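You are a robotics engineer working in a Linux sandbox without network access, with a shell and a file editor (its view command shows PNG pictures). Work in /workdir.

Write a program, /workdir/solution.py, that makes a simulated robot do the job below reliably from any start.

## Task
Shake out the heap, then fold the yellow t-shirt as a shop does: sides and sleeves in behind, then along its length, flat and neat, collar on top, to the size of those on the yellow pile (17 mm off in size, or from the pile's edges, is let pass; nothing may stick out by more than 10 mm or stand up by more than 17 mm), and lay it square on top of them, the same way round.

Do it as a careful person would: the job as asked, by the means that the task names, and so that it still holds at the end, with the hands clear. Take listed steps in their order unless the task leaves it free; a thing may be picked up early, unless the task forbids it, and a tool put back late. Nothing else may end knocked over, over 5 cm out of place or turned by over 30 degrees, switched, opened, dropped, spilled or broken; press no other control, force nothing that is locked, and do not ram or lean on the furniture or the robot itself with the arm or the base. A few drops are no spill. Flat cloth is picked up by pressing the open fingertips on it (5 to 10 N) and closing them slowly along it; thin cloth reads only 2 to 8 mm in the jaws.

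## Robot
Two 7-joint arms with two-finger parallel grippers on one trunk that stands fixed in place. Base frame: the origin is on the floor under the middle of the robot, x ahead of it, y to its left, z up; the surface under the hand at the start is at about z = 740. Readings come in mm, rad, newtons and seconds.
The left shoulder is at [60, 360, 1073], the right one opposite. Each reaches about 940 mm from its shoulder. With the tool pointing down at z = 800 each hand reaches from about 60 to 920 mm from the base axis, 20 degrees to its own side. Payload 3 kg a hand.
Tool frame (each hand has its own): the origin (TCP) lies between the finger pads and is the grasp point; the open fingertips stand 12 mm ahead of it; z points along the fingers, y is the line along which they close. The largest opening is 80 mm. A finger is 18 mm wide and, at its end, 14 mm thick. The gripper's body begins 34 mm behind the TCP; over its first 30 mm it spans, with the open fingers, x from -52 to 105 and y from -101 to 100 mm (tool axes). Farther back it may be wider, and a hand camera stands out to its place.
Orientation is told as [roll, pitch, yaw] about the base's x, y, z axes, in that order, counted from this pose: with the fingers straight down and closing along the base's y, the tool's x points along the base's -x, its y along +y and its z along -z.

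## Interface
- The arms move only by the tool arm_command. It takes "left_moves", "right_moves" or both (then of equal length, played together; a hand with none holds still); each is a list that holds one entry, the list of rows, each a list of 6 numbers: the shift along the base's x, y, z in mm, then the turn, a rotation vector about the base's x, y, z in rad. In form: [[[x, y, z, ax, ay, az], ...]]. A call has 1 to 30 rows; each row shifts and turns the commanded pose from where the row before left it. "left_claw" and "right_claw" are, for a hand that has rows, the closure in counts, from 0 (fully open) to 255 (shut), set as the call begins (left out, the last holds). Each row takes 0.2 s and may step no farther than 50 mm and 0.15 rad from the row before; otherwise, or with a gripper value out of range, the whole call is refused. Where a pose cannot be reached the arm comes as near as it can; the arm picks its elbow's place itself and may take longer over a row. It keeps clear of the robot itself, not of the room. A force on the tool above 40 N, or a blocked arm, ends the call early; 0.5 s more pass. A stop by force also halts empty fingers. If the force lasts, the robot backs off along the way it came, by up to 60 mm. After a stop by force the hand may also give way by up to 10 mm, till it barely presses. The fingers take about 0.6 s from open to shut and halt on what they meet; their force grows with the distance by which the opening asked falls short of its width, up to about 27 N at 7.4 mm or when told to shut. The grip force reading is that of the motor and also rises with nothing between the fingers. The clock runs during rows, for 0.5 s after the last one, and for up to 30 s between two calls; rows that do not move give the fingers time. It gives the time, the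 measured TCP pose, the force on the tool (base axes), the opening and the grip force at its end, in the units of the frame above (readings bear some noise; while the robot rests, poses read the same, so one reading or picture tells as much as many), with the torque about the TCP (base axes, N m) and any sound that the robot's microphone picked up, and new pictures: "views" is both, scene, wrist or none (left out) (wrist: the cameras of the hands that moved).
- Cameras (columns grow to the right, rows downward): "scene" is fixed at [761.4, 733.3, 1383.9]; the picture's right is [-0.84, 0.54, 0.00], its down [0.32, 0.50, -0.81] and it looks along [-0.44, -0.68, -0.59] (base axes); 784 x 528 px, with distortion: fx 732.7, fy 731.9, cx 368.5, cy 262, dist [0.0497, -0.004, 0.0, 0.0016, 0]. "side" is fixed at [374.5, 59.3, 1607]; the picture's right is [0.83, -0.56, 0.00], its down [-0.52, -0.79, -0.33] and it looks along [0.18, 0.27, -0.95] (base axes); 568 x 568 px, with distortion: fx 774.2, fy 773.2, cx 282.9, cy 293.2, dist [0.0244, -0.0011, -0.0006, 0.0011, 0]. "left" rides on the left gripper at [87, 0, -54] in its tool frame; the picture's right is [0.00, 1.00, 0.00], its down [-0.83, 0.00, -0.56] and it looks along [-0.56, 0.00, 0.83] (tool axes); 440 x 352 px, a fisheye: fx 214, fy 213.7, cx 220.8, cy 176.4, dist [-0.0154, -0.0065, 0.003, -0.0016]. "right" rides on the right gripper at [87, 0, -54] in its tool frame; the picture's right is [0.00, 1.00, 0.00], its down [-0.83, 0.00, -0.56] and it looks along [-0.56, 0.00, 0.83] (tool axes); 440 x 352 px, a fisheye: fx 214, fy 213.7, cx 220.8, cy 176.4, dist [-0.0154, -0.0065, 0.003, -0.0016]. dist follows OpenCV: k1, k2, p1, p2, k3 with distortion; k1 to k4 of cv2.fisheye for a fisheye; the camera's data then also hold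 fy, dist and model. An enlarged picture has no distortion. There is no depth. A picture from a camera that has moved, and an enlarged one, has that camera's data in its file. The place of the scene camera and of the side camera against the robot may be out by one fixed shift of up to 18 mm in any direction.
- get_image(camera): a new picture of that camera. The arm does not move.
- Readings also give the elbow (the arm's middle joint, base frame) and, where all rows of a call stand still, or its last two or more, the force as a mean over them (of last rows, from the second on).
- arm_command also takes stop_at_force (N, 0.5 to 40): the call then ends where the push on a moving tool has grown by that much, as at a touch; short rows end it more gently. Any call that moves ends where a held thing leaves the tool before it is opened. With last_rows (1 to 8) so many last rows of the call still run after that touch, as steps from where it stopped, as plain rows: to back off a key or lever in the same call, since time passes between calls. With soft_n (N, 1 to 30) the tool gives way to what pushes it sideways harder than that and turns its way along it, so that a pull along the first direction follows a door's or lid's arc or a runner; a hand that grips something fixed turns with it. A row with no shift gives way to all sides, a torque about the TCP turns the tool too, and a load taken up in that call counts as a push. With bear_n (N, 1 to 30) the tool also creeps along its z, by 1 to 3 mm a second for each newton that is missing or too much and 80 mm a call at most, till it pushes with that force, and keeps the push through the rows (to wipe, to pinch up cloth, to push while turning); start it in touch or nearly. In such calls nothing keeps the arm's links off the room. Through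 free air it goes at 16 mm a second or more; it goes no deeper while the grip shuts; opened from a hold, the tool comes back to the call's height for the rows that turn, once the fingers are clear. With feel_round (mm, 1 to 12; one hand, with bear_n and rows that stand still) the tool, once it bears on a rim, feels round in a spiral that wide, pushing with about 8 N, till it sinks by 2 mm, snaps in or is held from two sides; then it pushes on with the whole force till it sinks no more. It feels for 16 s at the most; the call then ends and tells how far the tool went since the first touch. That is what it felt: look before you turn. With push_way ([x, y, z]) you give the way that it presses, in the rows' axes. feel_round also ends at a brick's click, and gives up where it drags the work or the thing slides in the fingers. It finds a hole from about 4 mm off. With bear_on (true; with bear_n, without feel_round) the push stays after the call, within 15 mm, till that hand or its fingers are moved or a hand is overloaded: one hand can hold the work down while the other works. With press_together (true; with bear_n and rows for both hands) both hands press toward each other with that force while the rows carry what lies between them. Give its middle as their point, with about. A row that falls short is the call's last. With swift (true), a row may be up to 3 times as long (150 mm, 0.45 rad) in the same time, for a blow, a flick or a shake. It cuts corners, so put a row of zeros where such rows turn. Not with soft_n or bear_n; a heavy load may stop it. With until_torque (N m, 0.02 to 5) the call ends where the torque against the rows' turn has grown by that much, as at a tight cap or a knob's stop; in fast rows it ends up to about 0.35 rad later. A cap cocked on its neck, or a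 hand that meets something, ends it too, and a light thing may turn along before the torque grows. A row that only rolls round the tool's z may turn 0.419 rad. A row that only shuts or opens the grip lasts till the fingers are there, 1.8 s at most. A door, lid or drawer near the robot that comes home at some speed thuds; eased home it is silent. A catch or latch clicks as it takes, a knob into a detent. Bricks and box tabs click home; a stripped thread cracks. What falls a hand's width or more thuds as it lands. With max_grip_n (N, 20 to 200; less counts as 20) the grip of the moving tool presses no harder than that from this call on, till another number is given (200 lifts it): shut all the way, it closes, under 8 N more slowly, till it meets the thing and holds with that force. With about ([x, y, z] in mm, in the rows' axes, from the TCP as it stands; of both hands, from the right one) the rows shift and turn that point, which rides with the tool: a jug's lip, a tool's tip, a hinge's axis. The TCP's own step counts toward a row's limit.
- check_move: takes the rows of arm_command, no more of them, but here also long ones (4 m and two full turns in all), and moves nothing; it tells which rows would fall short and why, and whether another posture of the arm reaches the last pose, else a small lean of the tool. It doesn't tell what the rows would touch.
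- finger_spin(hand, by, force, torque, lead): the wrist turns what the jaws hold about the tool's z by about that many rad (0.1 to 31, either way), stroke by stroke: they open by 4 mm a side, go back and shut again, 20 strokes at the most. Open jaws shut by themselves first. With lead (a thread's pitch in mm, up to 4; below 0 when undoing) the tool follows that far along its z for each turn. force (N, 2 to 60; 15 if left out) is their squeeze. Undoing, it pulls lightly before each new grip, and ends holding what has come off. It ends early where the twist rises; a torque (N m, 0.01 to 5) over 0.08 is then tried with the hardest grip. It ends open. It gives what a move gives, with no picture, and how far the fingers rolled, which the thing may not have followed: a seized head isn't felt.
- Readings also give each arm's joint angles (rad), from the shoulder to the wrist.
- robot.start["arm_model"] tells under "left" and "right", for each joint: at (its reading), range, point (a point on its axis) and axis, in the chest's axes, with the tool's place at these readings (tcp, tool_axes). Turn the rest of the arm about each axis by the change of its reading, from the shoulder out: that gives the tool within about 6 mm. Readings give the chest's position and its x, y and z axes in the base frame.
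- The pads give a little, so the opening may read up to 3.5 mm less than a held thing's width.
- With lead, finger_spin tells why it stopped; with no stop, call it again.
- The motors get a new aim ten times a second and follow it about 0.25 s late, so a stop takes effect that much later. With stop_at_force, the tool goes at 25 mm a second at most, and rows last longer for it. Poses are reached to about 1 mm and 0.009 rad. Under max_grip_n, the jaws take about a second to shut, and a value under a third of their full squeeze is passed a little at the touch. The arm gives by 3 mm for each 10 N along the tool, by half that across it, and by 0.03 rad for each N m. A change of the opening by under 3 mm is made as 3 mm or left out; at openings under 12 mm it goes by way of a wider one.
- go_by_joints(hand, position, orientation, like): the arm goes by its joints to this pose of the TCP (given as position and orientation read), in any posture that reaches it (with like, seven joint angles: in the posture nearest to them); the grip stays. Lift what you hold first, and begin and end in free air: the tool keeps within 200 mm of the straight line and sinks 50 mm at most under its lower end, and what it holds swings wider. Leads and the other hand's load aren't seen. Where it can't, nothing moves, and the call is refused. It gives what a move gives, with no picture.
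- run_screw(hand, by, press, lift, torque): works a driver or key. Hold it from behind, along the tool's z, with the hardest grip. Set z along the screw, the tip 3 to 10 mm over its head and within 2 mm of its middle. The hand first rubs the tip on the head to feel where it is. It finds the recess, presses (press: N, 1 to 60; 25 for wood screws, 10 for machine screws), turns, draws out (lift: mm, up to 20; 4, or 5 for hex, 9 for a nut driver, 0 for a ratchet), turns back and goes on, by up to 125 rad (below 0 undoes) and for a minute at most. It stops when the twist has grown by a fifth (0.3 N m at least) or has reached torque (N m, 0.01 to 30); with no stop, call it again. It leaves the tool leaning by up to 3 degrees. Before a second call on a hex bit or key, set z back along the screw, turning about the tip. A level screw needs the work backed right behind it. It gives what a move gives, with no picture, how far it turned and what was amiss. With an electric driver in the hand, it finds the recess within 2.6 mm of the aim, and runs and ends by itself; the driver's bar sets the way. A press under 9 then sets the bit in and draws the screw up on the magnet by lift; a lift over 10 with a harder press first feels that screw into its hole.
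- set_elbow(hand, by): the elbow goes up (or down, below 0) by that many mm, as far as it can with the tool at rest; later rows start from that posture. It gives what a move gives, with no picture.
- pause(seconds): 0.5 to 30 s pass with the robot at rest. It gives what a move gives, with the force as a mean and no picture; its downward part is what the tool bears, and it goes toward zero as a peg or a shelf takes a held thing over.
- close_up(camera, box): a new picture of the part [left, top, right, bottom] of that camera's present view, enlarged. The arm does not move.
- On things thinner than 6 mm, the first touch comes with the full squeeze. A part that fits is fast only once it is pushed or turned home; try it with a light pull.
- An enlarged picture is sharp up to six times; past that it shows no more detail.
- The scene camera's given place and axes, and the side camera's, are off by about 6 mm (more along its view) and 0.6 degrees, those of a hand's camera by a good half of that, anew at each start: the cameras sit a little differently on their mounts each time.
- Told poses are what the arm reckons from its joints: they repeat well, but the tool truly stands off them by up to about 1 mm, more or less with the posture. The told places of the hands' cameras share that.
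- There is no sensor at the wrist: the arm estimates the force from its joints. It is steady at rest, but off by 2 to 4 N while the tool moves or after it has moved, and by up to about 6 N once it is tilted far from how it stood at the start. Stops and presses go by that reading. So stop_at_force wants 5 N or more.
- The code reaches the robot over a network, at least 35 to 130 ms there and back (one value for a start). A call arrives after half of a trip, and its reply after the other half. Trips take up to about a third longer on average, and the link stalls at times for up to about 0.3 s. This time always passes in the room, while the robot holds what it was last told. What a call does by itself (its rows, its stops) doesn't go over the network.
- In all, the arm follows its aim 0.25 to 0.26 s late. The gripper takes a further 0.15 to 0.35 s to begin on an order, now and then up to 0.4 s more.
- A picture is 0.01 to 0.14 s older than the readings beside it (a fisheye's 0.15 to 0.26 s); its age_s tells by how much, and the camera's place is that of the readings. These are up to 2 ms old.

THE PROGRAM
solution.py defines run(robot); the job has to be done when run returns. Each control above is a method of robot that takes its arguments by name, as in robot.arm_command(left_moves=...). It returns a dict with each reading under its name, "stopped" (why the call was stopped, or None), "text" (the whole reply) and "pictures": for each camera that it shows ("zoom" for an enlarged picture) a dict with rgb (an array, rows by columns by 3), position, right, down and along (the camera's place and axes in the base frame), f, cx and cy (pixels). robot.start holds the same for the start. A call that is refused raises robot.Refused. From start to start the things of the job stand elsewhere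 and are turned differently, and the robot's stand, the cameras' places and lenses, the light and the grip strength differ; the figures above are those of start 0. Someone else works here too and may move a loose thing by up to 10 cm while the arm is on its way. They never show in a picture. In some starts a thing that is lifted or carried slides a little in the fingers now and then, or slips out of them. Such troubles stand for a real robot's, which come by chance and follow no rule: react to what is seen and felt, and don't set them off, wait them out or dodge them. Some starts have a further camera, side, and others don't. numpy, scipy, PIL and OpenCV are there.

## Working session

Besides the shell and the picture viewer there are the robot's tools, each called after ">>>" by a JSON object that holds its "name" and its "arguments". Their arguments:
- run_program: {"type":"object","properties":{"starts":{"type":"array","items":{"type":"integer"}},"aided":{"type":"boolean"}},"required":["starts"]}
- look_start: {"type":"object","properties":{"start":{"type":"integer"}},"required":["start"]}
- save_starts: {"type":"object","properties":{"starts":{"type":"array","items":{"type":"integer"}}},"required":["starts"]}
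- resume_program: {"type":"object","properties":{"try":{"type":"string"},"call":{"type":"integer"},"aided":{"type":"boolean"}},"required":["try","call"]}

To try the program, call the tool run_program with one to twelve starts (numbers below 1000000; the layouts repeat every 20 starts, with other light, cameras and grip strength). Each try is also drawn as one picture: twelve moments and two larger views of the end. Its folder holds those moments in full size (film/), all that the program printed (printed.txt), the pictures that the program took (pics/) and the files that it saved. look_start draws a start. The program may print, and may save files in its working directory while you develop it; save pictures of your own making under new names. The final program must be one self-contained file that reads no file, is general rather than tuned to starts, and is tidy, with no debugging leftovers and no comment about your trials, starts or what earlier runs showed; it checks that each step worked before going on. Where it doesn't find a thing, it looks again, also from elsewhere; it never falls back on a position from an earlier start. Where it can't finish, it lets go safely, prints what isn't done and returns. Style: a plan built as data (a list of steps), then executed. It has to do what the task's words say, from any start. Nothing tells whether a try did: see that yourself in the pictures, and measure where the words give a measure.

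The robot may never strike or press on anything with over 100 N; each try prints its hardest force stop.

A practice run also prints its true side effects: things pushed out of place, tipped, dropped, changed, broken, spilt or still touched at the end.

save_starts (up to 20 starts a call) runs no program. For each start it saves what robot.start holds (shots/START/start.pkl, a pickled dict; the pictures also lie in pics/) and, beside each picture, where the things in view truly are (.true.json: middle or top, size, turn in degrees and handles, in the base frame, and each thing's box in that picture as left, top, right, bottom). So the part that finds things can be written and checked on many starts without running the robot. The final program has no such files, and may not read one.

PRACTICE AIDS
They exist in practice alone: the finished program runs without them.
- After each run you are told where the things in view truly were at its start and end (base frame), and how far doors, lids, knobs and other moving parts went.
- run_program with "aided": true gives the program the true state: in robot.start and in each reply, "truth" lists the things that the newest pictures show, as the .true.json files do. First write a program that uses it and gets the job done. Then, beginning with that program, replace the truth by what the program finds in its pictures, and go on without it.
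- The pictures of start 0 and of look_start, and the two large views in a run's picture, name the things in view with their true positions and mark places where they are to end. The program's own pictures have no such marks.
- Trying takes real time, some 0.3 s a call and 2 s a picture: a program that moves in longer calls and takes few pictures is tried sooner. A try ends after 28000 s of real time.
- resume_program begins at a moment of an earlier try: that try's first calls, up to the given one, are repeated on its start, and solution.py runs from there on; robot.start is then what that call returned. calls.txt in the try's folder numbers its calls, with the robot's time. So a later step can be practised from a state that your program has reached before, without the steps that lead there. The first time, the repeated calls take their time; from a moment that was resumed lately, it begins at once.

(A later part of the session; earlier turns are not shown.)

```bash
cd /workdir && ls && cat params.py && cat build.sh && cat harness.py && wc -l core.py logic.py
```

```text
build.sh
core.py
dev.py
ends.py
exp.py
exp12.py
expt.py
fl.py
harness.py
hemtest.py
kin.py
last2.py
lg.sh
lib0.py
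logic.py
mock.py
mont.py
old
params.py
params_023.py
pics
prof.py
runs
shots
sl.py
sn.py
snaps.py
solution.py
start0
stv.py
t1.py
t2.py
t3.py
tmp
wp.py
# lay: du,dv,slant,opening,creep,more
LA=(13,15,0,42,14,22); LD=(16,16,45,46,10,16)
P=dict(moves=12,attempts=2,wall=2400,trueface=False,lay=LA,one=True,parts='hs',hv=38,hhalf=70,hrise=-8,sv=(280,305),shalf=(99,92),srise=30,len=232,ld=(11,15),cend=21)
SH=dict(parts='sh',sv=(295,320),srise=5,hrise=-15,shalf=(101,95)); TWO=dict(one=False,hhalf=83)
VARIANTS={0:dict(),1:dict(lay=LD),7:dict(hhalf=64),11:dict(lay=LD,hhalf=64),
 3:dict(SH),4:dict(SH,lay=LD),9:dict(SH,hhalf=76),12:dict(SH,lay=LD,hhalf=76),
 13:dict(TWO),17:dict(TWO,lay=LD),14:dict(SH,**TWO),19:dict(SH,**TWO,lay=LD)}
P['exp']=1
cat core.py logic.py harness.py expt.py params.py > solution.py


# ---------------- dev harness
import time, pickle, builtins, os, traceback
LOG=open('log.txt','w')
def print(*a,**k): builtins.print(*a,file=LOG,flush=True)
np.set_printoptions(precision=1,suppress=True,linewidth=220)
class Stop(Exception): pass
class Spy:
    def __init__(s,r): s.r=r; s.Refused=r.Refused; s.start=r.start; s.n=0; s.tr=None; s.k=0; s.all=None; s.t=0; s.pile=None; s.t0=time.time()
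    def __getattr__(s,name):
        def f(**k):
            s.n+=1
            t0=time.time()
            if t0-s.t0>P['wall']: raise Stop()
            try: r=getattr(s.r,name)(**k)
            except s.r.Refused as e: print('REFUSED',name,str(e)[:200]); raise
            if name=='go_by_joints' and (r['stopped'] or np.abs(np.subtract(r[k['hand']+'_joint angles'],k['like'])).max()>.3): print(f" [{s.n} {time.time()-t0:.0f}s] t={r['t']:.1f} joints",k['hand'],np.round(r[k['hand']+'_position']),'elbow',np.round(r[k['hand']+'_elbow']),'dq',np.abs(np.subtract(r[k['hand']+'_joint angles'],k['like'])).max().round(2),r['stopped'] or '')
            if name=='arm_command':
                s.t=r['t']; why=(r.get('stopped') or '')[:90]
                if 'out of reach' in r['text']: i=r['text'].index('out of reach'); why+=r['text'][max(0,i-12):i+170].split('right_pos')[0].split('left joints')[0].replace('\n',' ').replace('approached as far as the arm can','')
                print(f" [{s.n} {time.time()-t0:.0f}s] t={r['t']:.1f} {why}",*[f"|{h[0]} {np.round(r[h+'_position']).astype(int)} F{np.round(r[h+'_wrist_force']).astype(int)} o{r[h+'_opening']}" for h in HANDS if h+'_moves' in k])
            if r.get('truth'):
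                tr=r['truth']; s.all=tr if isinstance(tr,list) else tr.get('things',[])
                for o in s.all:
                    if o['name']=='yellow t-shirt': s.tr=o
                    elif o['name'].startswith('folded') and o['centre'][2]>765: s.pile=o
            return r
        return f
def keep(job,name):
    spy=job.robot; spy.k+=1; job.snap=f'snap_{spy.k:02d}{name}.pkl'; save(job)
    print('SNAP',spy.k,name,'call',spy.n,f'wall {time.time()-spy.t0:.0f}',{k:spy.tr[k] for k in('lies_open','top_z')} if spy.tr else '')
def save(job):
    v=job.view; spy=job.robot
    pickle.dump(dict(pic=v.pictures[0],zoom=v.pictures[min(1,len(v.pictures)-1)],pics=v.pictures,truth=spy.tr,all=spy.all,pile=job.pile and (job.pile.origin,job.pile.v),shirt=job.shirt and (job.shirt.origin,job.shirt.v)),open(job.snap,'wb'))
import sys
_see=Job.see_shirt
def see(job,*a,**k):
    r=_see(job,*a,**k); keep(job,{'shake_out':'u','fold_side':'side','fold_length':'packet'}.get(sys._getframe(1).f_code.co_name,'x')); return r
Job.see_shirt=see
_measure=measure_pile
def measure_pile(job,g,turned=False):
    r=_measure(job,g,turned); keep(job,'pile'); o=job.robot.pile
    if o and r: T=Frame(o['centre'][:2],heading(o['yaw']+90)); print('pile error',T.local(job.pile.origin),round(wrap(azimuth(job.pile.v)-azimuth(T.v)),1))
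    return r
_face=face_up
def face_up(job,shirt):
    r=_face(job,shirt); save(job); tr=job.robot.tr
    collar=Frame(shirt.world([0,end(shirt,job.outline,1,0)-433]),shirt.v)
    t=None if not tr else area(np.array(tr['own_corners'])[:,:2])>0
    print('FACE',r,round(neckline(job.view,collar),3),'truth',t)
    return t if P['trueface'] and t is not None else r
def stereo(job,frame,name,r=170,z=1060,plane=790):
    out=outward('left',frame.origin); views=[]
    for s in (1,-1):
        job.look(frame.origin+s*55*left_of(out),z); job.enlarge([frame.origin+r*heading(a) for a in range(0,360,45)],plane); views.append(job.view.pictures)
    spy=job.robot; spy.k+=1
    pickle.dump(dict(views=views,frame=(frame.origin,frame.v),truth=spy.tr,pile=spy.pile),open(f'st_{spy.k:02d}{name}.pkl','wb')); print('STEREO',name,'top',spy.tr and spy.tr['top_z'])
_inspect=inspect
def inspect2(job):
    try: _inspect(job)
    finally:
        keep(job,'end'); tr=job.robot.tr; o=job.robot.pile
        if o and tr: T=Frame(o['centre'][:2],heading(o['yaw']+90)); print('TRUE END corners',T.local(np.array(tr['corners'])[:,:2]).round().tolist(),'neck',T.local(tr['neck'][:2]),'top',tr['top_z'],'mid z',tr['centre'][2])
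PLAN=PLAN[:-1]+[('check',inspect2,())]
IDS=[[478.4,481.2,1015.0],[380.4,504.5,1054.4],[396.8,441.5,1034.5],[383.2,418.0,1055.2],[432.9,525.1,1068.5],[500.9,483.6,1000.0],[390.8,352.8,1098.5],[346.7,403.2,1095.1],[397.4,376.5,1102.4],[427.1,444.0,1027.7],[363.1,454.4,1009.9],[396.5,518.4,1022.3],[469.6,471.9,1074.5],[404.1,536.6,1022.6],[370.7,370.4,1071.3],[306.7,412.5,1090.4],[394.0,468.6,1019.7],[417.2,501.7,1096.4],[398.8,448.4,1001.5],[397.8,463.5,1026.0]]
_run=run
def run(robot):
    if 'arm_model' not in robot.start: robot.start['arm_model']=pickle.load(open('/workdir/shots/0/start.pkl','rb'))['arm_model']
    if P.get('exp'):
        print('clock',time.time())
        try: experiment(Job(Spy(robot)))
        except Exception: print(traceback.format_exc())
        print('clock',time.time()); return
    n=int(np.argmin(np.linalg.norm(np.array(IDS)-robot.start['left_position'],axis=1)))
    P.update(VARIANTS.get(n,{})); print('layout',n,VARIANTS.get(n,{}))
    try: _run(Spy(robot))
    except Stop: print('WALL')
    except Exception: print(traceback.format_exc())
  429 core.py
  561 logic.py
  990 total
```

```bash
cd /workdir && cat logic.py
```

```text
# ---------------------------------------------------------------- the job

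class Job:
    """What is known so far."""

    def __init__(self, robot):
        self.robot, self.arms = robot, Arms(robot)
        self.pile = None            # middle of the pile's top shirt, v toward its collar
        self.place = None           # where the shirt is to lie for folding
        self.shirt = None           # middle of the shirt's hem, v toward its collar
        self.view = self.outline = None
        self.mount = np.zeros(3)    # how far the camera sits from its told place, in its own axes
        self.misses = 0             # pinches in a row that closed on nothing

    def look(self, centre, z=1170.0, turned=False):
        """Takes a picture from straight above a place."""
        out, way = outward("left", centre), -1 if turned else 1
        for back in range(0, 300, 20):
            eye = pose("left", centre + (85 * way - back) * out, z, azimuth(out) - 180 * turned, -20 * way * out)
            if turned or eye[1][:2, 2] @ out < -np.sin(np.radians(19 - back / 8)):
                break
        if min(self.arms.now(h)[0][2] for h in HANDS) < 875 or min(self.arms.state[h + "_opening"] for h in HANDS) < 70:
            self.arms.rise(HANDS, 880, opening=80)
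        self.arms.travel("right", pose("right", (330, -170), 1000, 30))
        need(self.arms.travel("left", eye), "the camera could not be brought over the table")
        self.view = View(self.robot.get_image(camera="left")["pictures"]["left"], self.mount)

    def enlarge(self, points, z):
        wide = self.view.pictures[0]
        uv, size = project(wide, at(points, z)), np.array(wide["rgb"].shape[1::-1])
        side = min(np.ptp(uv, axis=0).max() + 16, size.min() - 2)
        centre = np.clip((uv.min(0) + uv.max(0)) / 2, side / 2, size - side / 2)
        box = [int(x) for x in (*(centre - side / 2), *(centre + side / 2))]
        self.view.add(self.robot.close_up(camera="left", box=box)["pictures"]["zoom"])

    def beside_pile(self, z):
        """Outlines of the yellow cloth that is not the pile."""
        box = self.pile.world([[u, v] for u in (-112, 112) for v in (-132, 132)])
        eye = self.view.eye
        top = eye[:2] + (box - eye[:2]) * (eye[2] - z) / (eye[2] - PILE_TOP - 25)
        hidden = cv2.convexHull(np.vstack([box, top]).astype(np.float32))[:, 0]
        return outlines(self.view.yellow(z) * (1 - filled(hidden)), 7000)

    def see_shirt(self, centre=(520, 400), z=1170.0, plane=CLOTH):
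        """Finds the shirt's outline on the table; False if it is not there."""
        for spot in (centre, (450, 250), (600, 550)):
            self.look(np.array(spot, float), z)
            if self.beside_pile(plane):
                self.enlarge(max(self.beside_pile(plane), key=area), plane)
                self.outline = max(self.beside_pile(plane), key=area)
                return True
        return False

    def free_y(self):
        """The y beyond which the table is clear of the pile."""
        return max(self.pile.world([[u, v] for u in (-100, 100) for v in (-120, 120)])[:, 1].max(), 110)


def piles_in_view(job):
    fits = [fit_shape(evenly(FOLDED, 6.0), o) for o in outlines(job.view.yellow(PILE_RIM), 20000)]
    return sorted(((np.mean(gaps < 6), frame) for frame, gaps in fits), key=lambda f: -f[0])


def measure_pile(job, guess, turned=False):
    job.look(guess, 1080, turned)
    job.enlarge([guess + 190 * heading(a) for a in range(0, 360, 45)], PILE_RIM)
    for share, frame in piles_in_view(job):
        print("pile?", frame.origin, round(azimuth(frame.v), 1), round(share, 2))
        if share > 0.72 and apart(frame.origin, guess) < 140:
            job.pile = frame
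            return True
    return False


def find_pile(job):
    if job.pile is not None:
        return
    for spot in ((600, 130), (650, -30), (520, 400)):
        job.look(np.array(spot, float))
        if any(measure_pile(job, frame.origin) for _, frame in piles_in_view(job)):
            return set_camera(job)
    raise Trouble("the pile was not found")


def set_camera(job):
    """Seen with the hand turned half round, the pile is off by as much the other way."""
    first, axes = job.pile, job.view.axes
    if measure_pile(job, first.origin, turned=True) and apart(job.pile.origin, first.origin) < 25:
        shift = (job.pile.origin - first.origin) / 2
        job.mount = axes @ at(shift, 0)
        job.pile = Frame(first.origin + shift, first.v + job.pile.v)
        print("mount", job.mount)


def room(place, pile):
    """Margins by which a shirt in this place is clear and every grip on it is within reach."""
    edge = place.world(evenly(SHIRT, 25.0))
    hem, sleeve, start, finish = place.world([[-147, 14], [-235, 305], [-64, 10], [-64, 415]])
    return np.array([clearance(pile, edge).min() - 15, edge[:, 0].min() - TABLE_EDGE,
                     785 - radius("right", hem), 860 - radius("right", start), 860 - radius("right", finish),
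                     radius("left", sleeve) - 255, radius("left", finish) - 225,
                     785 - radius("left", place.world([147, 14]))])


def choose_place(pile):
    def shortfall(x):
        return np.r_[np.maximum(30 - room(Frame(x[:2], -heading(x[2])), pile), 0), 0.2 * (x[2] + 28)]

    x = least_squares(shortfall, [700.0, 310.0, -28.0], diff_step=1e-3).x
    return Frame(x[:2], -heading(x[2]))


# ---------------------------------------------------------------- pinching

def reachable(job, left, right):
    return (225 < radius("left", left) < 850 and radius("right", right) < 850 and radius("left", right) > 200
            and apart(left, right) > 220 and -15 < wrap(azimuth(left - right), 90) < 170
            and min(left[0], right[0]) > TABLE_EDGE and clearance(job.pile, [left, right]).min() > 10)


def closing_line(hand, xy, line):
    """Where the fingers have to lean, they close across the lean, so that both tips bear."""
    upright = pose(hand, xy, PINCH_Z, 0)[1][2, 2] < -0.9995
    return line if upright else left_of(outward(hand, xy))


def pinch(job, grips, opening, z=PINCH_Z, creep=None):
    """Takes cloth with each hand; grips is {hand: (place, yaw, lean)}.

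    While they close, the hands move on by creep, {hand: shift}, so that the inner finger stands still.
    """
    arms, hands = job.arms, list(grips)

    def level(above):
        station = {}
        for hand, (xy, yaw, lean) in grips.items():
            upright = -pose(hand, xy, z, yaw, lean)[1][2, 2]
            lift = 12 * (upright - 1) + 7 * np.sqrt(max(1 - upright ** 2, 0))
            station[hand] = pose(hand, xy, z + lift - 0.6 * min(job.misses, 2) + above, yaw, lean)
        return station

    for hand, (p, axes) in level(135).items():
        aside = unit(p - level(135)[hands[hands.index(hand) - 1]][0]) * 40
        swing = {"left": 170, "right": 60}[hand] * (len(hands) - 1)
        need(arms.travel(hand, (p + aside, axes), swing), "a hand could not get over the cloth")
    arms.move(([level(50), level(14)], 40), ([level(0)], 8), opening=opening)
    need(arms.miss(level(0)) < 12, "a hand could not get to the cloth")
    if creep is None:
        arms.grip(hands, 0)
    else:
        arms.play({h: [[*creep[h] / 2, 0, 0, 0, 0]] * 2 + [STILL] * 2 for h in hands}, 0)
    job.misses = 0 if arms.holds(hands) else job.misses + 1
    need(arms.holds(hands), "the fingers closed on nothing")


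class Pair:
    """Both hands holding cloth, moved as the ends of a bar."""

    def __init__(self, job, left, right, lines, final, opening=52, z=PINCH_Z, vee=0.0, creep=None, tilt=0.0):
        self.arms = job.arms
        self.centre, self.width = (left + right) / 2, apart(left, right)
        self.angle = wrap(azimuth(left - right), 90)
        self.yaw, grips = {}, {}
        for hand, xy, line in zip(HANDS, (left, right), lines):
            if vee:
                self.yaw[hand] = self.angle - 90 - 90 * SIDE[hand]
            else:
                self.yaw[hand] = easy_yaw(hand, xy, closing_line(hand, xy, line), final - self.angle)
            grips[hand] = xy, self.yaw[hand], -SIDE[hand] * vee * heading(self.angle) + tilt * line
        self.vee = vee
        pinch(job, grips, opening, z, creep and dict(zip(HANDS, creep)))
        if creep:
            left, right = left + creep[0], right + creep[1]
            self.centre, self.width = (left + right) / 2, apart(left, right)

    def station(self, centre, z, angle=None, lean=(0.0, 0.0)):
        angle = self.angle if angle is None else angle
        return {h: pose(h, centre + s * self.width / 2 * heading(angle), z, self.yaw[h] + angle - self.angle,
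                        np.asarray(lean) - s * self.vee * heading(angle)) for h, s in SIDE.items()}

    def go(self, *legs):
        need(self.arms.move(*legs), "the hands were stopped on their way")
        need(self.arms.holds(HANDS), "the cloth slipped out of a hand")

    def hoist(self, centre, z, angle):
        way = [self.station(self.centre + (centre - self.centre) * f, 830 + (z - 830) * min(1, 1.25 * f),
                            self.angle + (angle - self.angle) * f) for f in np.linspace(0, 1, 7)]
        self.go((way, 48))

    def stretch(self, widest, angle):
        rows = int((widest - self.width) / 10)
        if rows > 0:
            self.arms.play({h: [[*(5 * s * heading(angle)), 0, 0, 0, 0]] * rows for h, s in SIDE.items()},
                           stop_at_force=6)
            taut = bool(self.arms.state["stopped"])
            self.width = apart(self.arms.now("left")[0], self.arms.now("right")[0]) - 15 * taut

    def shake(self, way):
        swing = np.r_[70 * way, -40, 0, 0, 0]
        self.arms.play({h: [swing, -swing] * 2 for h in HANDS}, swift=True)

    def lay(self, finish, way, length, angle, z):
        """Lowers the hanging cloth while the hands move along way, so that it trails behind them."""
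        path = [(-length - 70, length + 40), (10 - length, length - 30), (10 - 0.7 * length, 0.6 * length),
                (-90, 65), (0, z - TABLE)]
        stations = [self.station(finish + along * way, TABLE + height, angle) for along, height in path]
        self.go((stations[:1], 48), (stations[1:], 40))

    def release(self, opening=46):
        self.arms.play({h: [STILL, STILL, [0, 0, 30, 0, 0, 0], [0, 0, 45, 0, 0, 0], [0, 0, 48, 0, 0, 0]]
                        for h in HANDS}, opening)

    def ends(self):
        return [self.arms.now(h)[0][:2] for h in HANDS]


def tip_grip(job, tip):
    way = pointing(job.outline, tip)
    return tip - (16 + 13 * min(job.misses, 3)) * way, left_of(way)


def take_tips(job, left, right, final):
    places, lines = zip(*(tip_grip(job, tip) for tip in (left, right)))
    return Pair(job, *places, lines, final)


def tips_reachable(job, left, right):
    return reachable(job, *(tip_grip(job, tip)[0] for tip in (left, right)))


# ---------------------------------------------------------------- shaking out

def draw_out(job, xy, line, z=PINCH_Z):
    """Shakes the shirt with one hand and draws it out on the table."""
    arms = job.arms
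    yaw = easy_yaw("left", xy, closing_line("left", xy, line))
    pinch(job, {"left": (xy, yaw, (0, 0))}, 52, z)
    first, last = np.array([470, job.free_y() + 60]), np.array([520, job.free_y() + 480])

    def way(*points):
        return [{"left": pose("left", p, height, yaw)} for p, height in points]

    need(arms.move((way((xy, z + 145), (first + [10, 70], 1290)), 48)), "the shirt could not be lifted")
    arms.play({"left": [[0, 0, -100, 0, 0, 0], [0, 0, 100, 0, 0, 0]] * 2}, swift=True)
    need(arms.holds(["left"]), "the shirt slipped out of the hand")
    path = [(first + (last - first) * f, height) for f, height in ((0, 1190), (0.25, 1030), (0.65, 850), (1, 765))]
    need(arms.move((way(*path), 48)), "the shirt could not be laid down")
    arms.grip(["left"], 60)
    return [last]


def hang(job, tip):
    return draw_out(job, *tip_grip(job, tip))


def take_off(job):
    return draw_out(job, job.pile.world([0, 65]), job.pile.u, PILE_TOP + 19 - job.misses)


def spread(job, left, right):
    """Shakes the shirt by two tips and lays it with these tips away from the robot."""
    pair = take_tips(job, left, right, 90)
    widest = min(pair.width + 70, 480)
    centre = np.array([390, job.free_y() + 35 + widest / 2])
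    pair.hoist(centre, 1190, 90)
    pair.stretch(widest, 90)
    pair.shake(heading(0))
    pair.lay(np.array([610, job.free_y() + 35 + pair.width / 2]), heading(0), 320, 90, 775)
    pair.release()
    return pair.ends()


def trail_hem(job, left, right):
    """Shakes the shirt by its sleeves and lays it with the hem away from the robot."""
    place = job.place
    angle = wrap(azimuth(place.u), 90)
    pair = take_tips(job, left, right, angle)
    pair.hoist(place.world([0, 150]), 1130, angle)
    pair.stretch(min(pair.width + 90, 470), angle)
    pair.shake(place.v)
    pair.lay(place.world([0, 325]), place.v, 305, angle, 765)
    pair.release()
    return pair.ends()


def hem_grips(job, hem):
    ends = [extreme(job.outline[np.abs(hem.local(job.outline)[:, 1]) < 60], s * hem.u - hem.v) for s in (1, -1)]
    along = unit(ends[0] - ends[1])
    du, dv = np.array(P["lay"][:2]) + 5 * min(job.misses, 2)
    return [p - du * s * along + dv * left_of(along) for p, s in zip(ends, (1, -1))]


def lay_flat(job, left, right):
    """Shakes the shirt by the corners of its hem and lays it in its place."""
    place = job.place
    angle = wrap(azimuth(place.u), 90)
    along = unit(left - right)
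    du, dv, slant, w, creep, more = P["lay"]
    lines = [-s * np.cos(np.radians(slant)) * along + np.sin(np.radians(slant)) * left_of(along) for s in (1, -1)]
    pair = Pair(job, left, right, lines, angle, w, creep=[line * creep for line in lines] if creep else None)
    pair.width += more
    pair.hoist(place.world([0, 370]), 1215, angle)
    pair.stretch(278, angle)
    pair.shake(place.v)
    pair.lay(place.world([0, 15]), -place.v, 425, angle, 757)
    pair.release(50)
    return pair.ends()


def lies_flat(job):
    """Frame of the shirt if it lies spread out whole, else None."""
    if area(job.outline) < 0.78 * area(SHIRT):
        return None
    frame, gaps = fit_shape(BODY, job.outline)
    print("flat?", frame.origin, round(azimuth(frame.v)), round(np.mean(gaps < 10), 2), round(np.mean(gaps < 18), 2))
    return frame if np.mean(gaps < 18) > 0.85 else None


def face_up(job, shirt):
    collar = Frame(shirt.world([0, end(shirt, job.outline, 1, 0) - 433]), shirt.v)
    job.enlarge(collar.world([[-80, 330], [80, 330], [-80, 450], [80, 450]]), CLOTH)
    return neckline(job.view, collar) > 0.05


def sleeves(job, frame):
    """The outermost tips of the sleeves, the one at the frame's right first."""
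    upper = job.outline[frame.local(job.outline)[:, 1] > 190]
    if len(upper) < 10:
        return []
    return [extreme(upper, s * frame.u + 0.15 * frame.v) for s in (1, -1)]


def next_move(job, done, ends):
    """The move that opens the shirt further, with its grips; None once it lies ready for folding.

    done lists the moves since the shirt was last a heap, and ends where the last one let go.
    """
    outline, options, last = job.outline, [], done[-1] if done else None

    def either(move, tips):
        for left, right in sorted((tips, tips[::-1]), key=lambda t: t[1][1]) if tips else ():
            if tips_reachable(job, left, right):
                options.append((move, left, right))

    def farthest(point):
        free = outline[(clearance(job.pile, outline) > 20) & (outline[:, 0] > TABLE_EDGE)
                       & (np.abs(radius("left", outline) - 535) < 315)]
        need(len(free), "the shirt is out of reach")
        return free[np.argmax(apart(free, point))]

    shirt = lies_flat(job)
    if last is lay_flat:
        if shirt is not None and face_up(job, shirt):
            side = sleeves(job, shirt)[1], extreme(outline, -shirt.u - shirt.v)
            return (spread, *side) if tips_reachable(job, *side) else (hang, side[0])
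        if shirt is not None and room(shirt, job.pile).min() > -15:
            job.shirt = shirt
            return None
        if done[-3:] == [lay_flat, trail_hem, lay_flat]:
            return hang, farthest(job.place.world([-250, 0]))
        either(trail_hem, sleeves(job, shirt or job.place))

    hem = find_hem(job.view, outline)
    if hem is not None:
        grips = hem_grips(job, hem)
        options += [(lay_flat, *order) for order in (grips, grips[::-1]) if reachable(job, *order)]
    for frame in (shirt, hem):
        if frame is not None:
            either(trail_hem, sleeves(job, frame))

    tip = farthest(middle(outline))
    if last is hang:
        first = farthest(farthest(ends[0]))
        tip = farthest(first)
        if apart(first, tip) > 300:
            either(spread, [first, tip])
    elif last is not None:
        way = unit(ends[0] - ends[1])
        held = [extreme(outline[apart(outline, p) < apart(outline, p).min() + 55], s * way)
                for p, s in zip(ends, (1, -1))]
        remote = np.abs((outline - held[0]) @ left_of(way))
        remote = np.where(remote > 0.8 * remote.max(), remote + np.maximum(*(apart(outline, p) for p in held)), 0)
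        tip = outline[np.argmax(remote * (clearance(job.pile, outline) > 20))]
        if area(outline) > 0.5 * area(SHIRT) and len(done) < 5:
            for kept in sorted(held, key=lambda p: -apart(p, tip)):
                either(trail_hem if apart(kept, tip) > 400 else spread, [kept, tip])
    return options[0] if options else (hang, tip)


def shake_out(job):
    done, ends = [], None
    for _ in range(P["moves"]):
        job.place = choose_place(job.pile)
        choice = next_move(job, done, ends) if job.see_shirt() else (take_off,)
        if choice is None:
            return
        move, *grips = choice
        print("MOVE", move.__name__, *grips)
        try:
            ends = move(job, *grips)
            done = [] if move is take_off else [hang] if move is hang else done + [move]
        except Trouble as trouble:
            print("Trying again:", trouble)
            job.arms.let_go()
            done = done if 0 < job.misses < 3 else []
    raise Trouble("the shirt did not come to lie flat")


# ---------------------------------------------------------------- folding

def fold_over(job, start, finish, z0, z1, peak, tilt=0.0, back=20.0):
    """Turns cloth over with the left hand, along an arch."""
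    arms, way = job.arms, unit(finish - start)
    yaw = easy_yaw("left", start, way)
    pinch(job, {"left": (start, yaw, tilt * way)}, 42, z0, {"left": 21 * way})
    job.robot.get_image(camera="left")
    start = start + 21 * way
    height = peak * apart(start, finish) / 2
    arch = [{"left": pose("left", start + (finish - start) * (1 - np.cos(t)) / 2,
                          z0 + (z1 - z0) * t / np.pi + height * np.sin(t), yaw, (tilt - (tilt + back) * t / np.pi) * way)}
            for t in np.linspace(0, np.pi, 11)[1:]]
    need(arms.move((arch, 30)) and arms.holds(["left"]), "the cloth slipped out of the hand")
    arms.play({"left": [STILL, [*(way * 12), 10, 0, 0, 0], [*(way * 5), 45, 0, 0, 0]]}, 30)


def profile(job, side, places):
    return np.array([flank(job.shirt, job.outline, side, v) for v in places])


def fold_side(job, side):
    for part in P["parts"]:
        shirt, outline = job.shirt, job.outline
        if part == "h":
            v = end(shirt, outline, -1, side * 120) + P["hv"]
            u = flank(shirt, outline, side, v) - 10
            half, rise, z1 = P["hhalf"], P["hrise"], 763 if side > 0 else 767
        else:
            local = shirt.local(outline)
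            local = local[(local[:, 1] > 200) & (local[:, 1] < 380)]
            v = np.clip(local[np.argmax(side * local[:, 0]), 1] - 10, *P["sv"])
            u = flank(shirt, outline, side, v) - 8
            half, rise, z1 = P["shalf"][side < 0], P["srise"], 768 if side > 0 else 774
            if side < 0:
                half += np.clip(0.7 * (89 - profile(job, 1, (260, 310, 360)).mean()), -8, 8)
        print("fold", side, part, round(u), round(v), "half", round(half))
        still = shirt.local(outline)[::3]
        still = still[(side * still[:, 0] < 55) | ((part == "h") & (still[:, 1] > 410))]
        fold_over(job, shirt.world([side * u, v]), shirt.world([side * (2 * half - u), v + rise]), PINCH_Z, z1, 0.85)
        need(job.see_shirt(shirt.world([0, 220]), 1130), "the shirt is not in sight")
        job.shirt = refit(shirt, still, job.outline)[0]
        print("prof", *[np.round(profile(job, s, (15, 40, 80, 120, 160, 200, 240, 280, 320, 360, 390))).astype(int)
                        for s in (1, -1)], "moved", shirt.local(job.shirt.world([[0, 0], [0, 430]])).ravel())
    need(profile(job, side, np.arange(30, 390, 20)).max() < 125, "a side is not folded in")


def fold_length(job):
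    shirt, outline, places = job.shirt, job.outline, np.arange(30, 390, 20)
    axis = np.polyfit(places, (profile(job, 1, places) - profile(job, -1, places)) / 2, 1)
    strip = Frame(shirt.world([axis[1], 0]), shirt.v + axis[0] * shirt.u)
    crease = strip.local(outline)[:, 1].max() - P["len"]
    if P["one"]:
        start = np.mean([end(strip, outline, -1, u) for u in (-15, 0, 15)]) + 12
        fold_over(job, strip.world([0, start]), strip.world([0, 2 * crease - start]), 755.8, 778, 0.76, 6, 0)
    else:
        starts = [end(strip, outline, -1, u) + d for u, d in zip((63, -63), P["ld"])]
        left, right = strip.world([[63, starts[0]], [-63, starts[1]]])
        start = np.mean(starts)
        first, last = strip.world([0, start + 22]), strip.world([0, 2 * crease - start])
        pair = Pair(job, left, right, [strip.v] * 2, 0, 44, 757, 8, [22 * strip.v] * 2, 4)
        pair.width += 6
        arch = []
        for t in np.linspace(0, np.pi, 11)[1:]:
            pair.vee = 8 + 10 * t / np.pi
            arch.append(pair.station(first + (last - first) * (1 - np.cos(t)) / 2, 757 + 23 * t / np.pi + 140 * np.sin(t)))
        pair.go((arch, 30))
        job.arms.grip(HANDS, 36)
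        off = [pair.station(last + 10 * strip.v, 792), pair.station(last + 10 * strip.v, 840)]
        pair.width += 110
        job.arms.move(([*off, pair.station(last - 30 * strip.v, 890)], 30))
    need(job.see_shirt(strip.world([0, crease + 110]), 1080, TABLE + 12), "the shirt is not in sight")
    local = strip.local(job.outline)
    print("packet in strip frame", local.min(0), local.max(0), "crease", round(crease), "collar", round(crease + P["len"]))
    job.shirt = Frame(middle(job.outline), strip.v)
    width, length = np.ptp(job.shirt.local(job.outline), axis=0)
    print("packet", round(width), round(length), *[profile(job, s, np.arange(-90, 90, 25)).round() for s in (1, -1)])
    need(165 < width < 220 and 195 < length < 255, "the folded shirt is not of the pile's size")


def stack(job):
    packet, outline, places = job.shirt, job.outline, np.arange(-80, 70, 10)
    shift = np.median(profile(job, 1, places) - profile(job, -1, places)) / 2
    left, right = [packet.world([shift + u, end(packet, outline, -1, shift + u) + 10]) for u in (64, -64)]
    need(measure_pile(job, job.pile.origin), "the pile is not where it was")
    pile = job.pile
    angle = wrap(azimuth(pile.v) + 90, 90)
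    pair = Pair(job, left, right, [packet.v] * 2, angle, 50, 759.5, 8)
    finish = pile.world([0, -114 + P["cend"]])
    up, over, z = pair.centre + 150 * packet.v, finish + 228 * pile.v, PILE_TOP + 250
    lift = [pair.station(pair.centre + along * packet.v, height) for along, height in ((20, 810), (110, 920))]
    lift += [pair.station(up + (over - up) * f, z, pair.angle + (angle - pair.angle) * f) for f in np.linspace(0, 1, 5)]
    pair.go((lift, 30))
    path = ((205, 210, 5), (115, 125, 12), (40, 53, 20), (0, 30, 25))
    pair.go(([pair.station(finish + along * pile.v, PILE_TOP + height, angle, lean * pile.v)
              for along, height, lean in path], 25))
    job.arms.play({h: [STILL, [*(-15 * pile.v), 10, 0, 0, 0], [*(-10 * pile.v), 45, 0, 0, 0]] for h in HANDS}, 40)
    job.arms.play({h: [[*(-20 * s * pile.u), 30, 0, 0, 0]] * 3 for h, s in SIDE.items()})


def pat(job):
    """Presses the air out of the shirt with the open fingertips."""
    arms, pile = job.arms, job.pile
    yaw = easy_yaw("right", pile.origin, pile.u)
    places = pile.world([(38, -82), (-38, -82), (-38, -25), (38, -25), (38, 30), (-38, 30)])
    need(arms.travel("left", pose("left", (450, 450), 1050, 0))
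         and arms.travel("right", pose("right", places[0], PILE_TOP + 135, yaw)), "a hand could not get over the pile")
    for xy in places:
        above, down = ({"right": pose("right", xy, PILE_TOP + height, yaw)} for height in (66, 23))
        arms.move(([above], 45), ([down], 16), opening=56)
        arms.move(([above], 45))


def inspect(job):
    pile = job.pile
    job.look(pile.origin, 1080)
    job.enlarge([pile.origin + 190 * heading(a) for a in range(0, 360, 45)], PILE_TOP)
    outline = min(outlines(job.view.yellow(PILE_TOP + 10)), key=lambda o: apart(middle(o), pile.origin))
    local = pile.local(outline)
    low, high = local.min(0), local.max(0)
    sides = [np.median([flank(pile, outline, s, v) for v in range(-90, 80, 10)]) for s in (1, -1)]
    print("final", low, high, "sides", np.round(sides))
    need(max(high[0] - sides[0], -low[0] - sides[1]) < 11, "something sticks out")
    need((np.maximum(-low, high) < [107, 127]).all() and (high - low < [207, 246]).all(), "it is not square on the pile")


PLAN = [
    ("find the pile", find_pile, ()),
    ("shake the shirt out and lay it face down", shake_out, ()),
    ("fold in the first side and sleeve", fold_side, (1,)),
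    ("fold in the second side and sleeve", fold_side, (-1,)),
    ("fold the shirt along its length", fold_length, ()),
    ("lay it on the pile, collar on top", stack, ()),
    ("pat it flat", pat, ()),
    ("check that it lies square", inspect, ()),
]


def run(robot):
    job = Job(robot)
    for _ in range(P["attempts"]):
        for done, (words, step, arguments) in enumerate(PLAN):
            try:
                step(job, *arguments)
            except Trouble as trouble:
                print(f"Could not {words}: {trouble}.")
                job.arms.let_go()
                break
        else:
            return
    print("Not done:", "; ".join(words for words, _, _ in PLAN[done:]))
```

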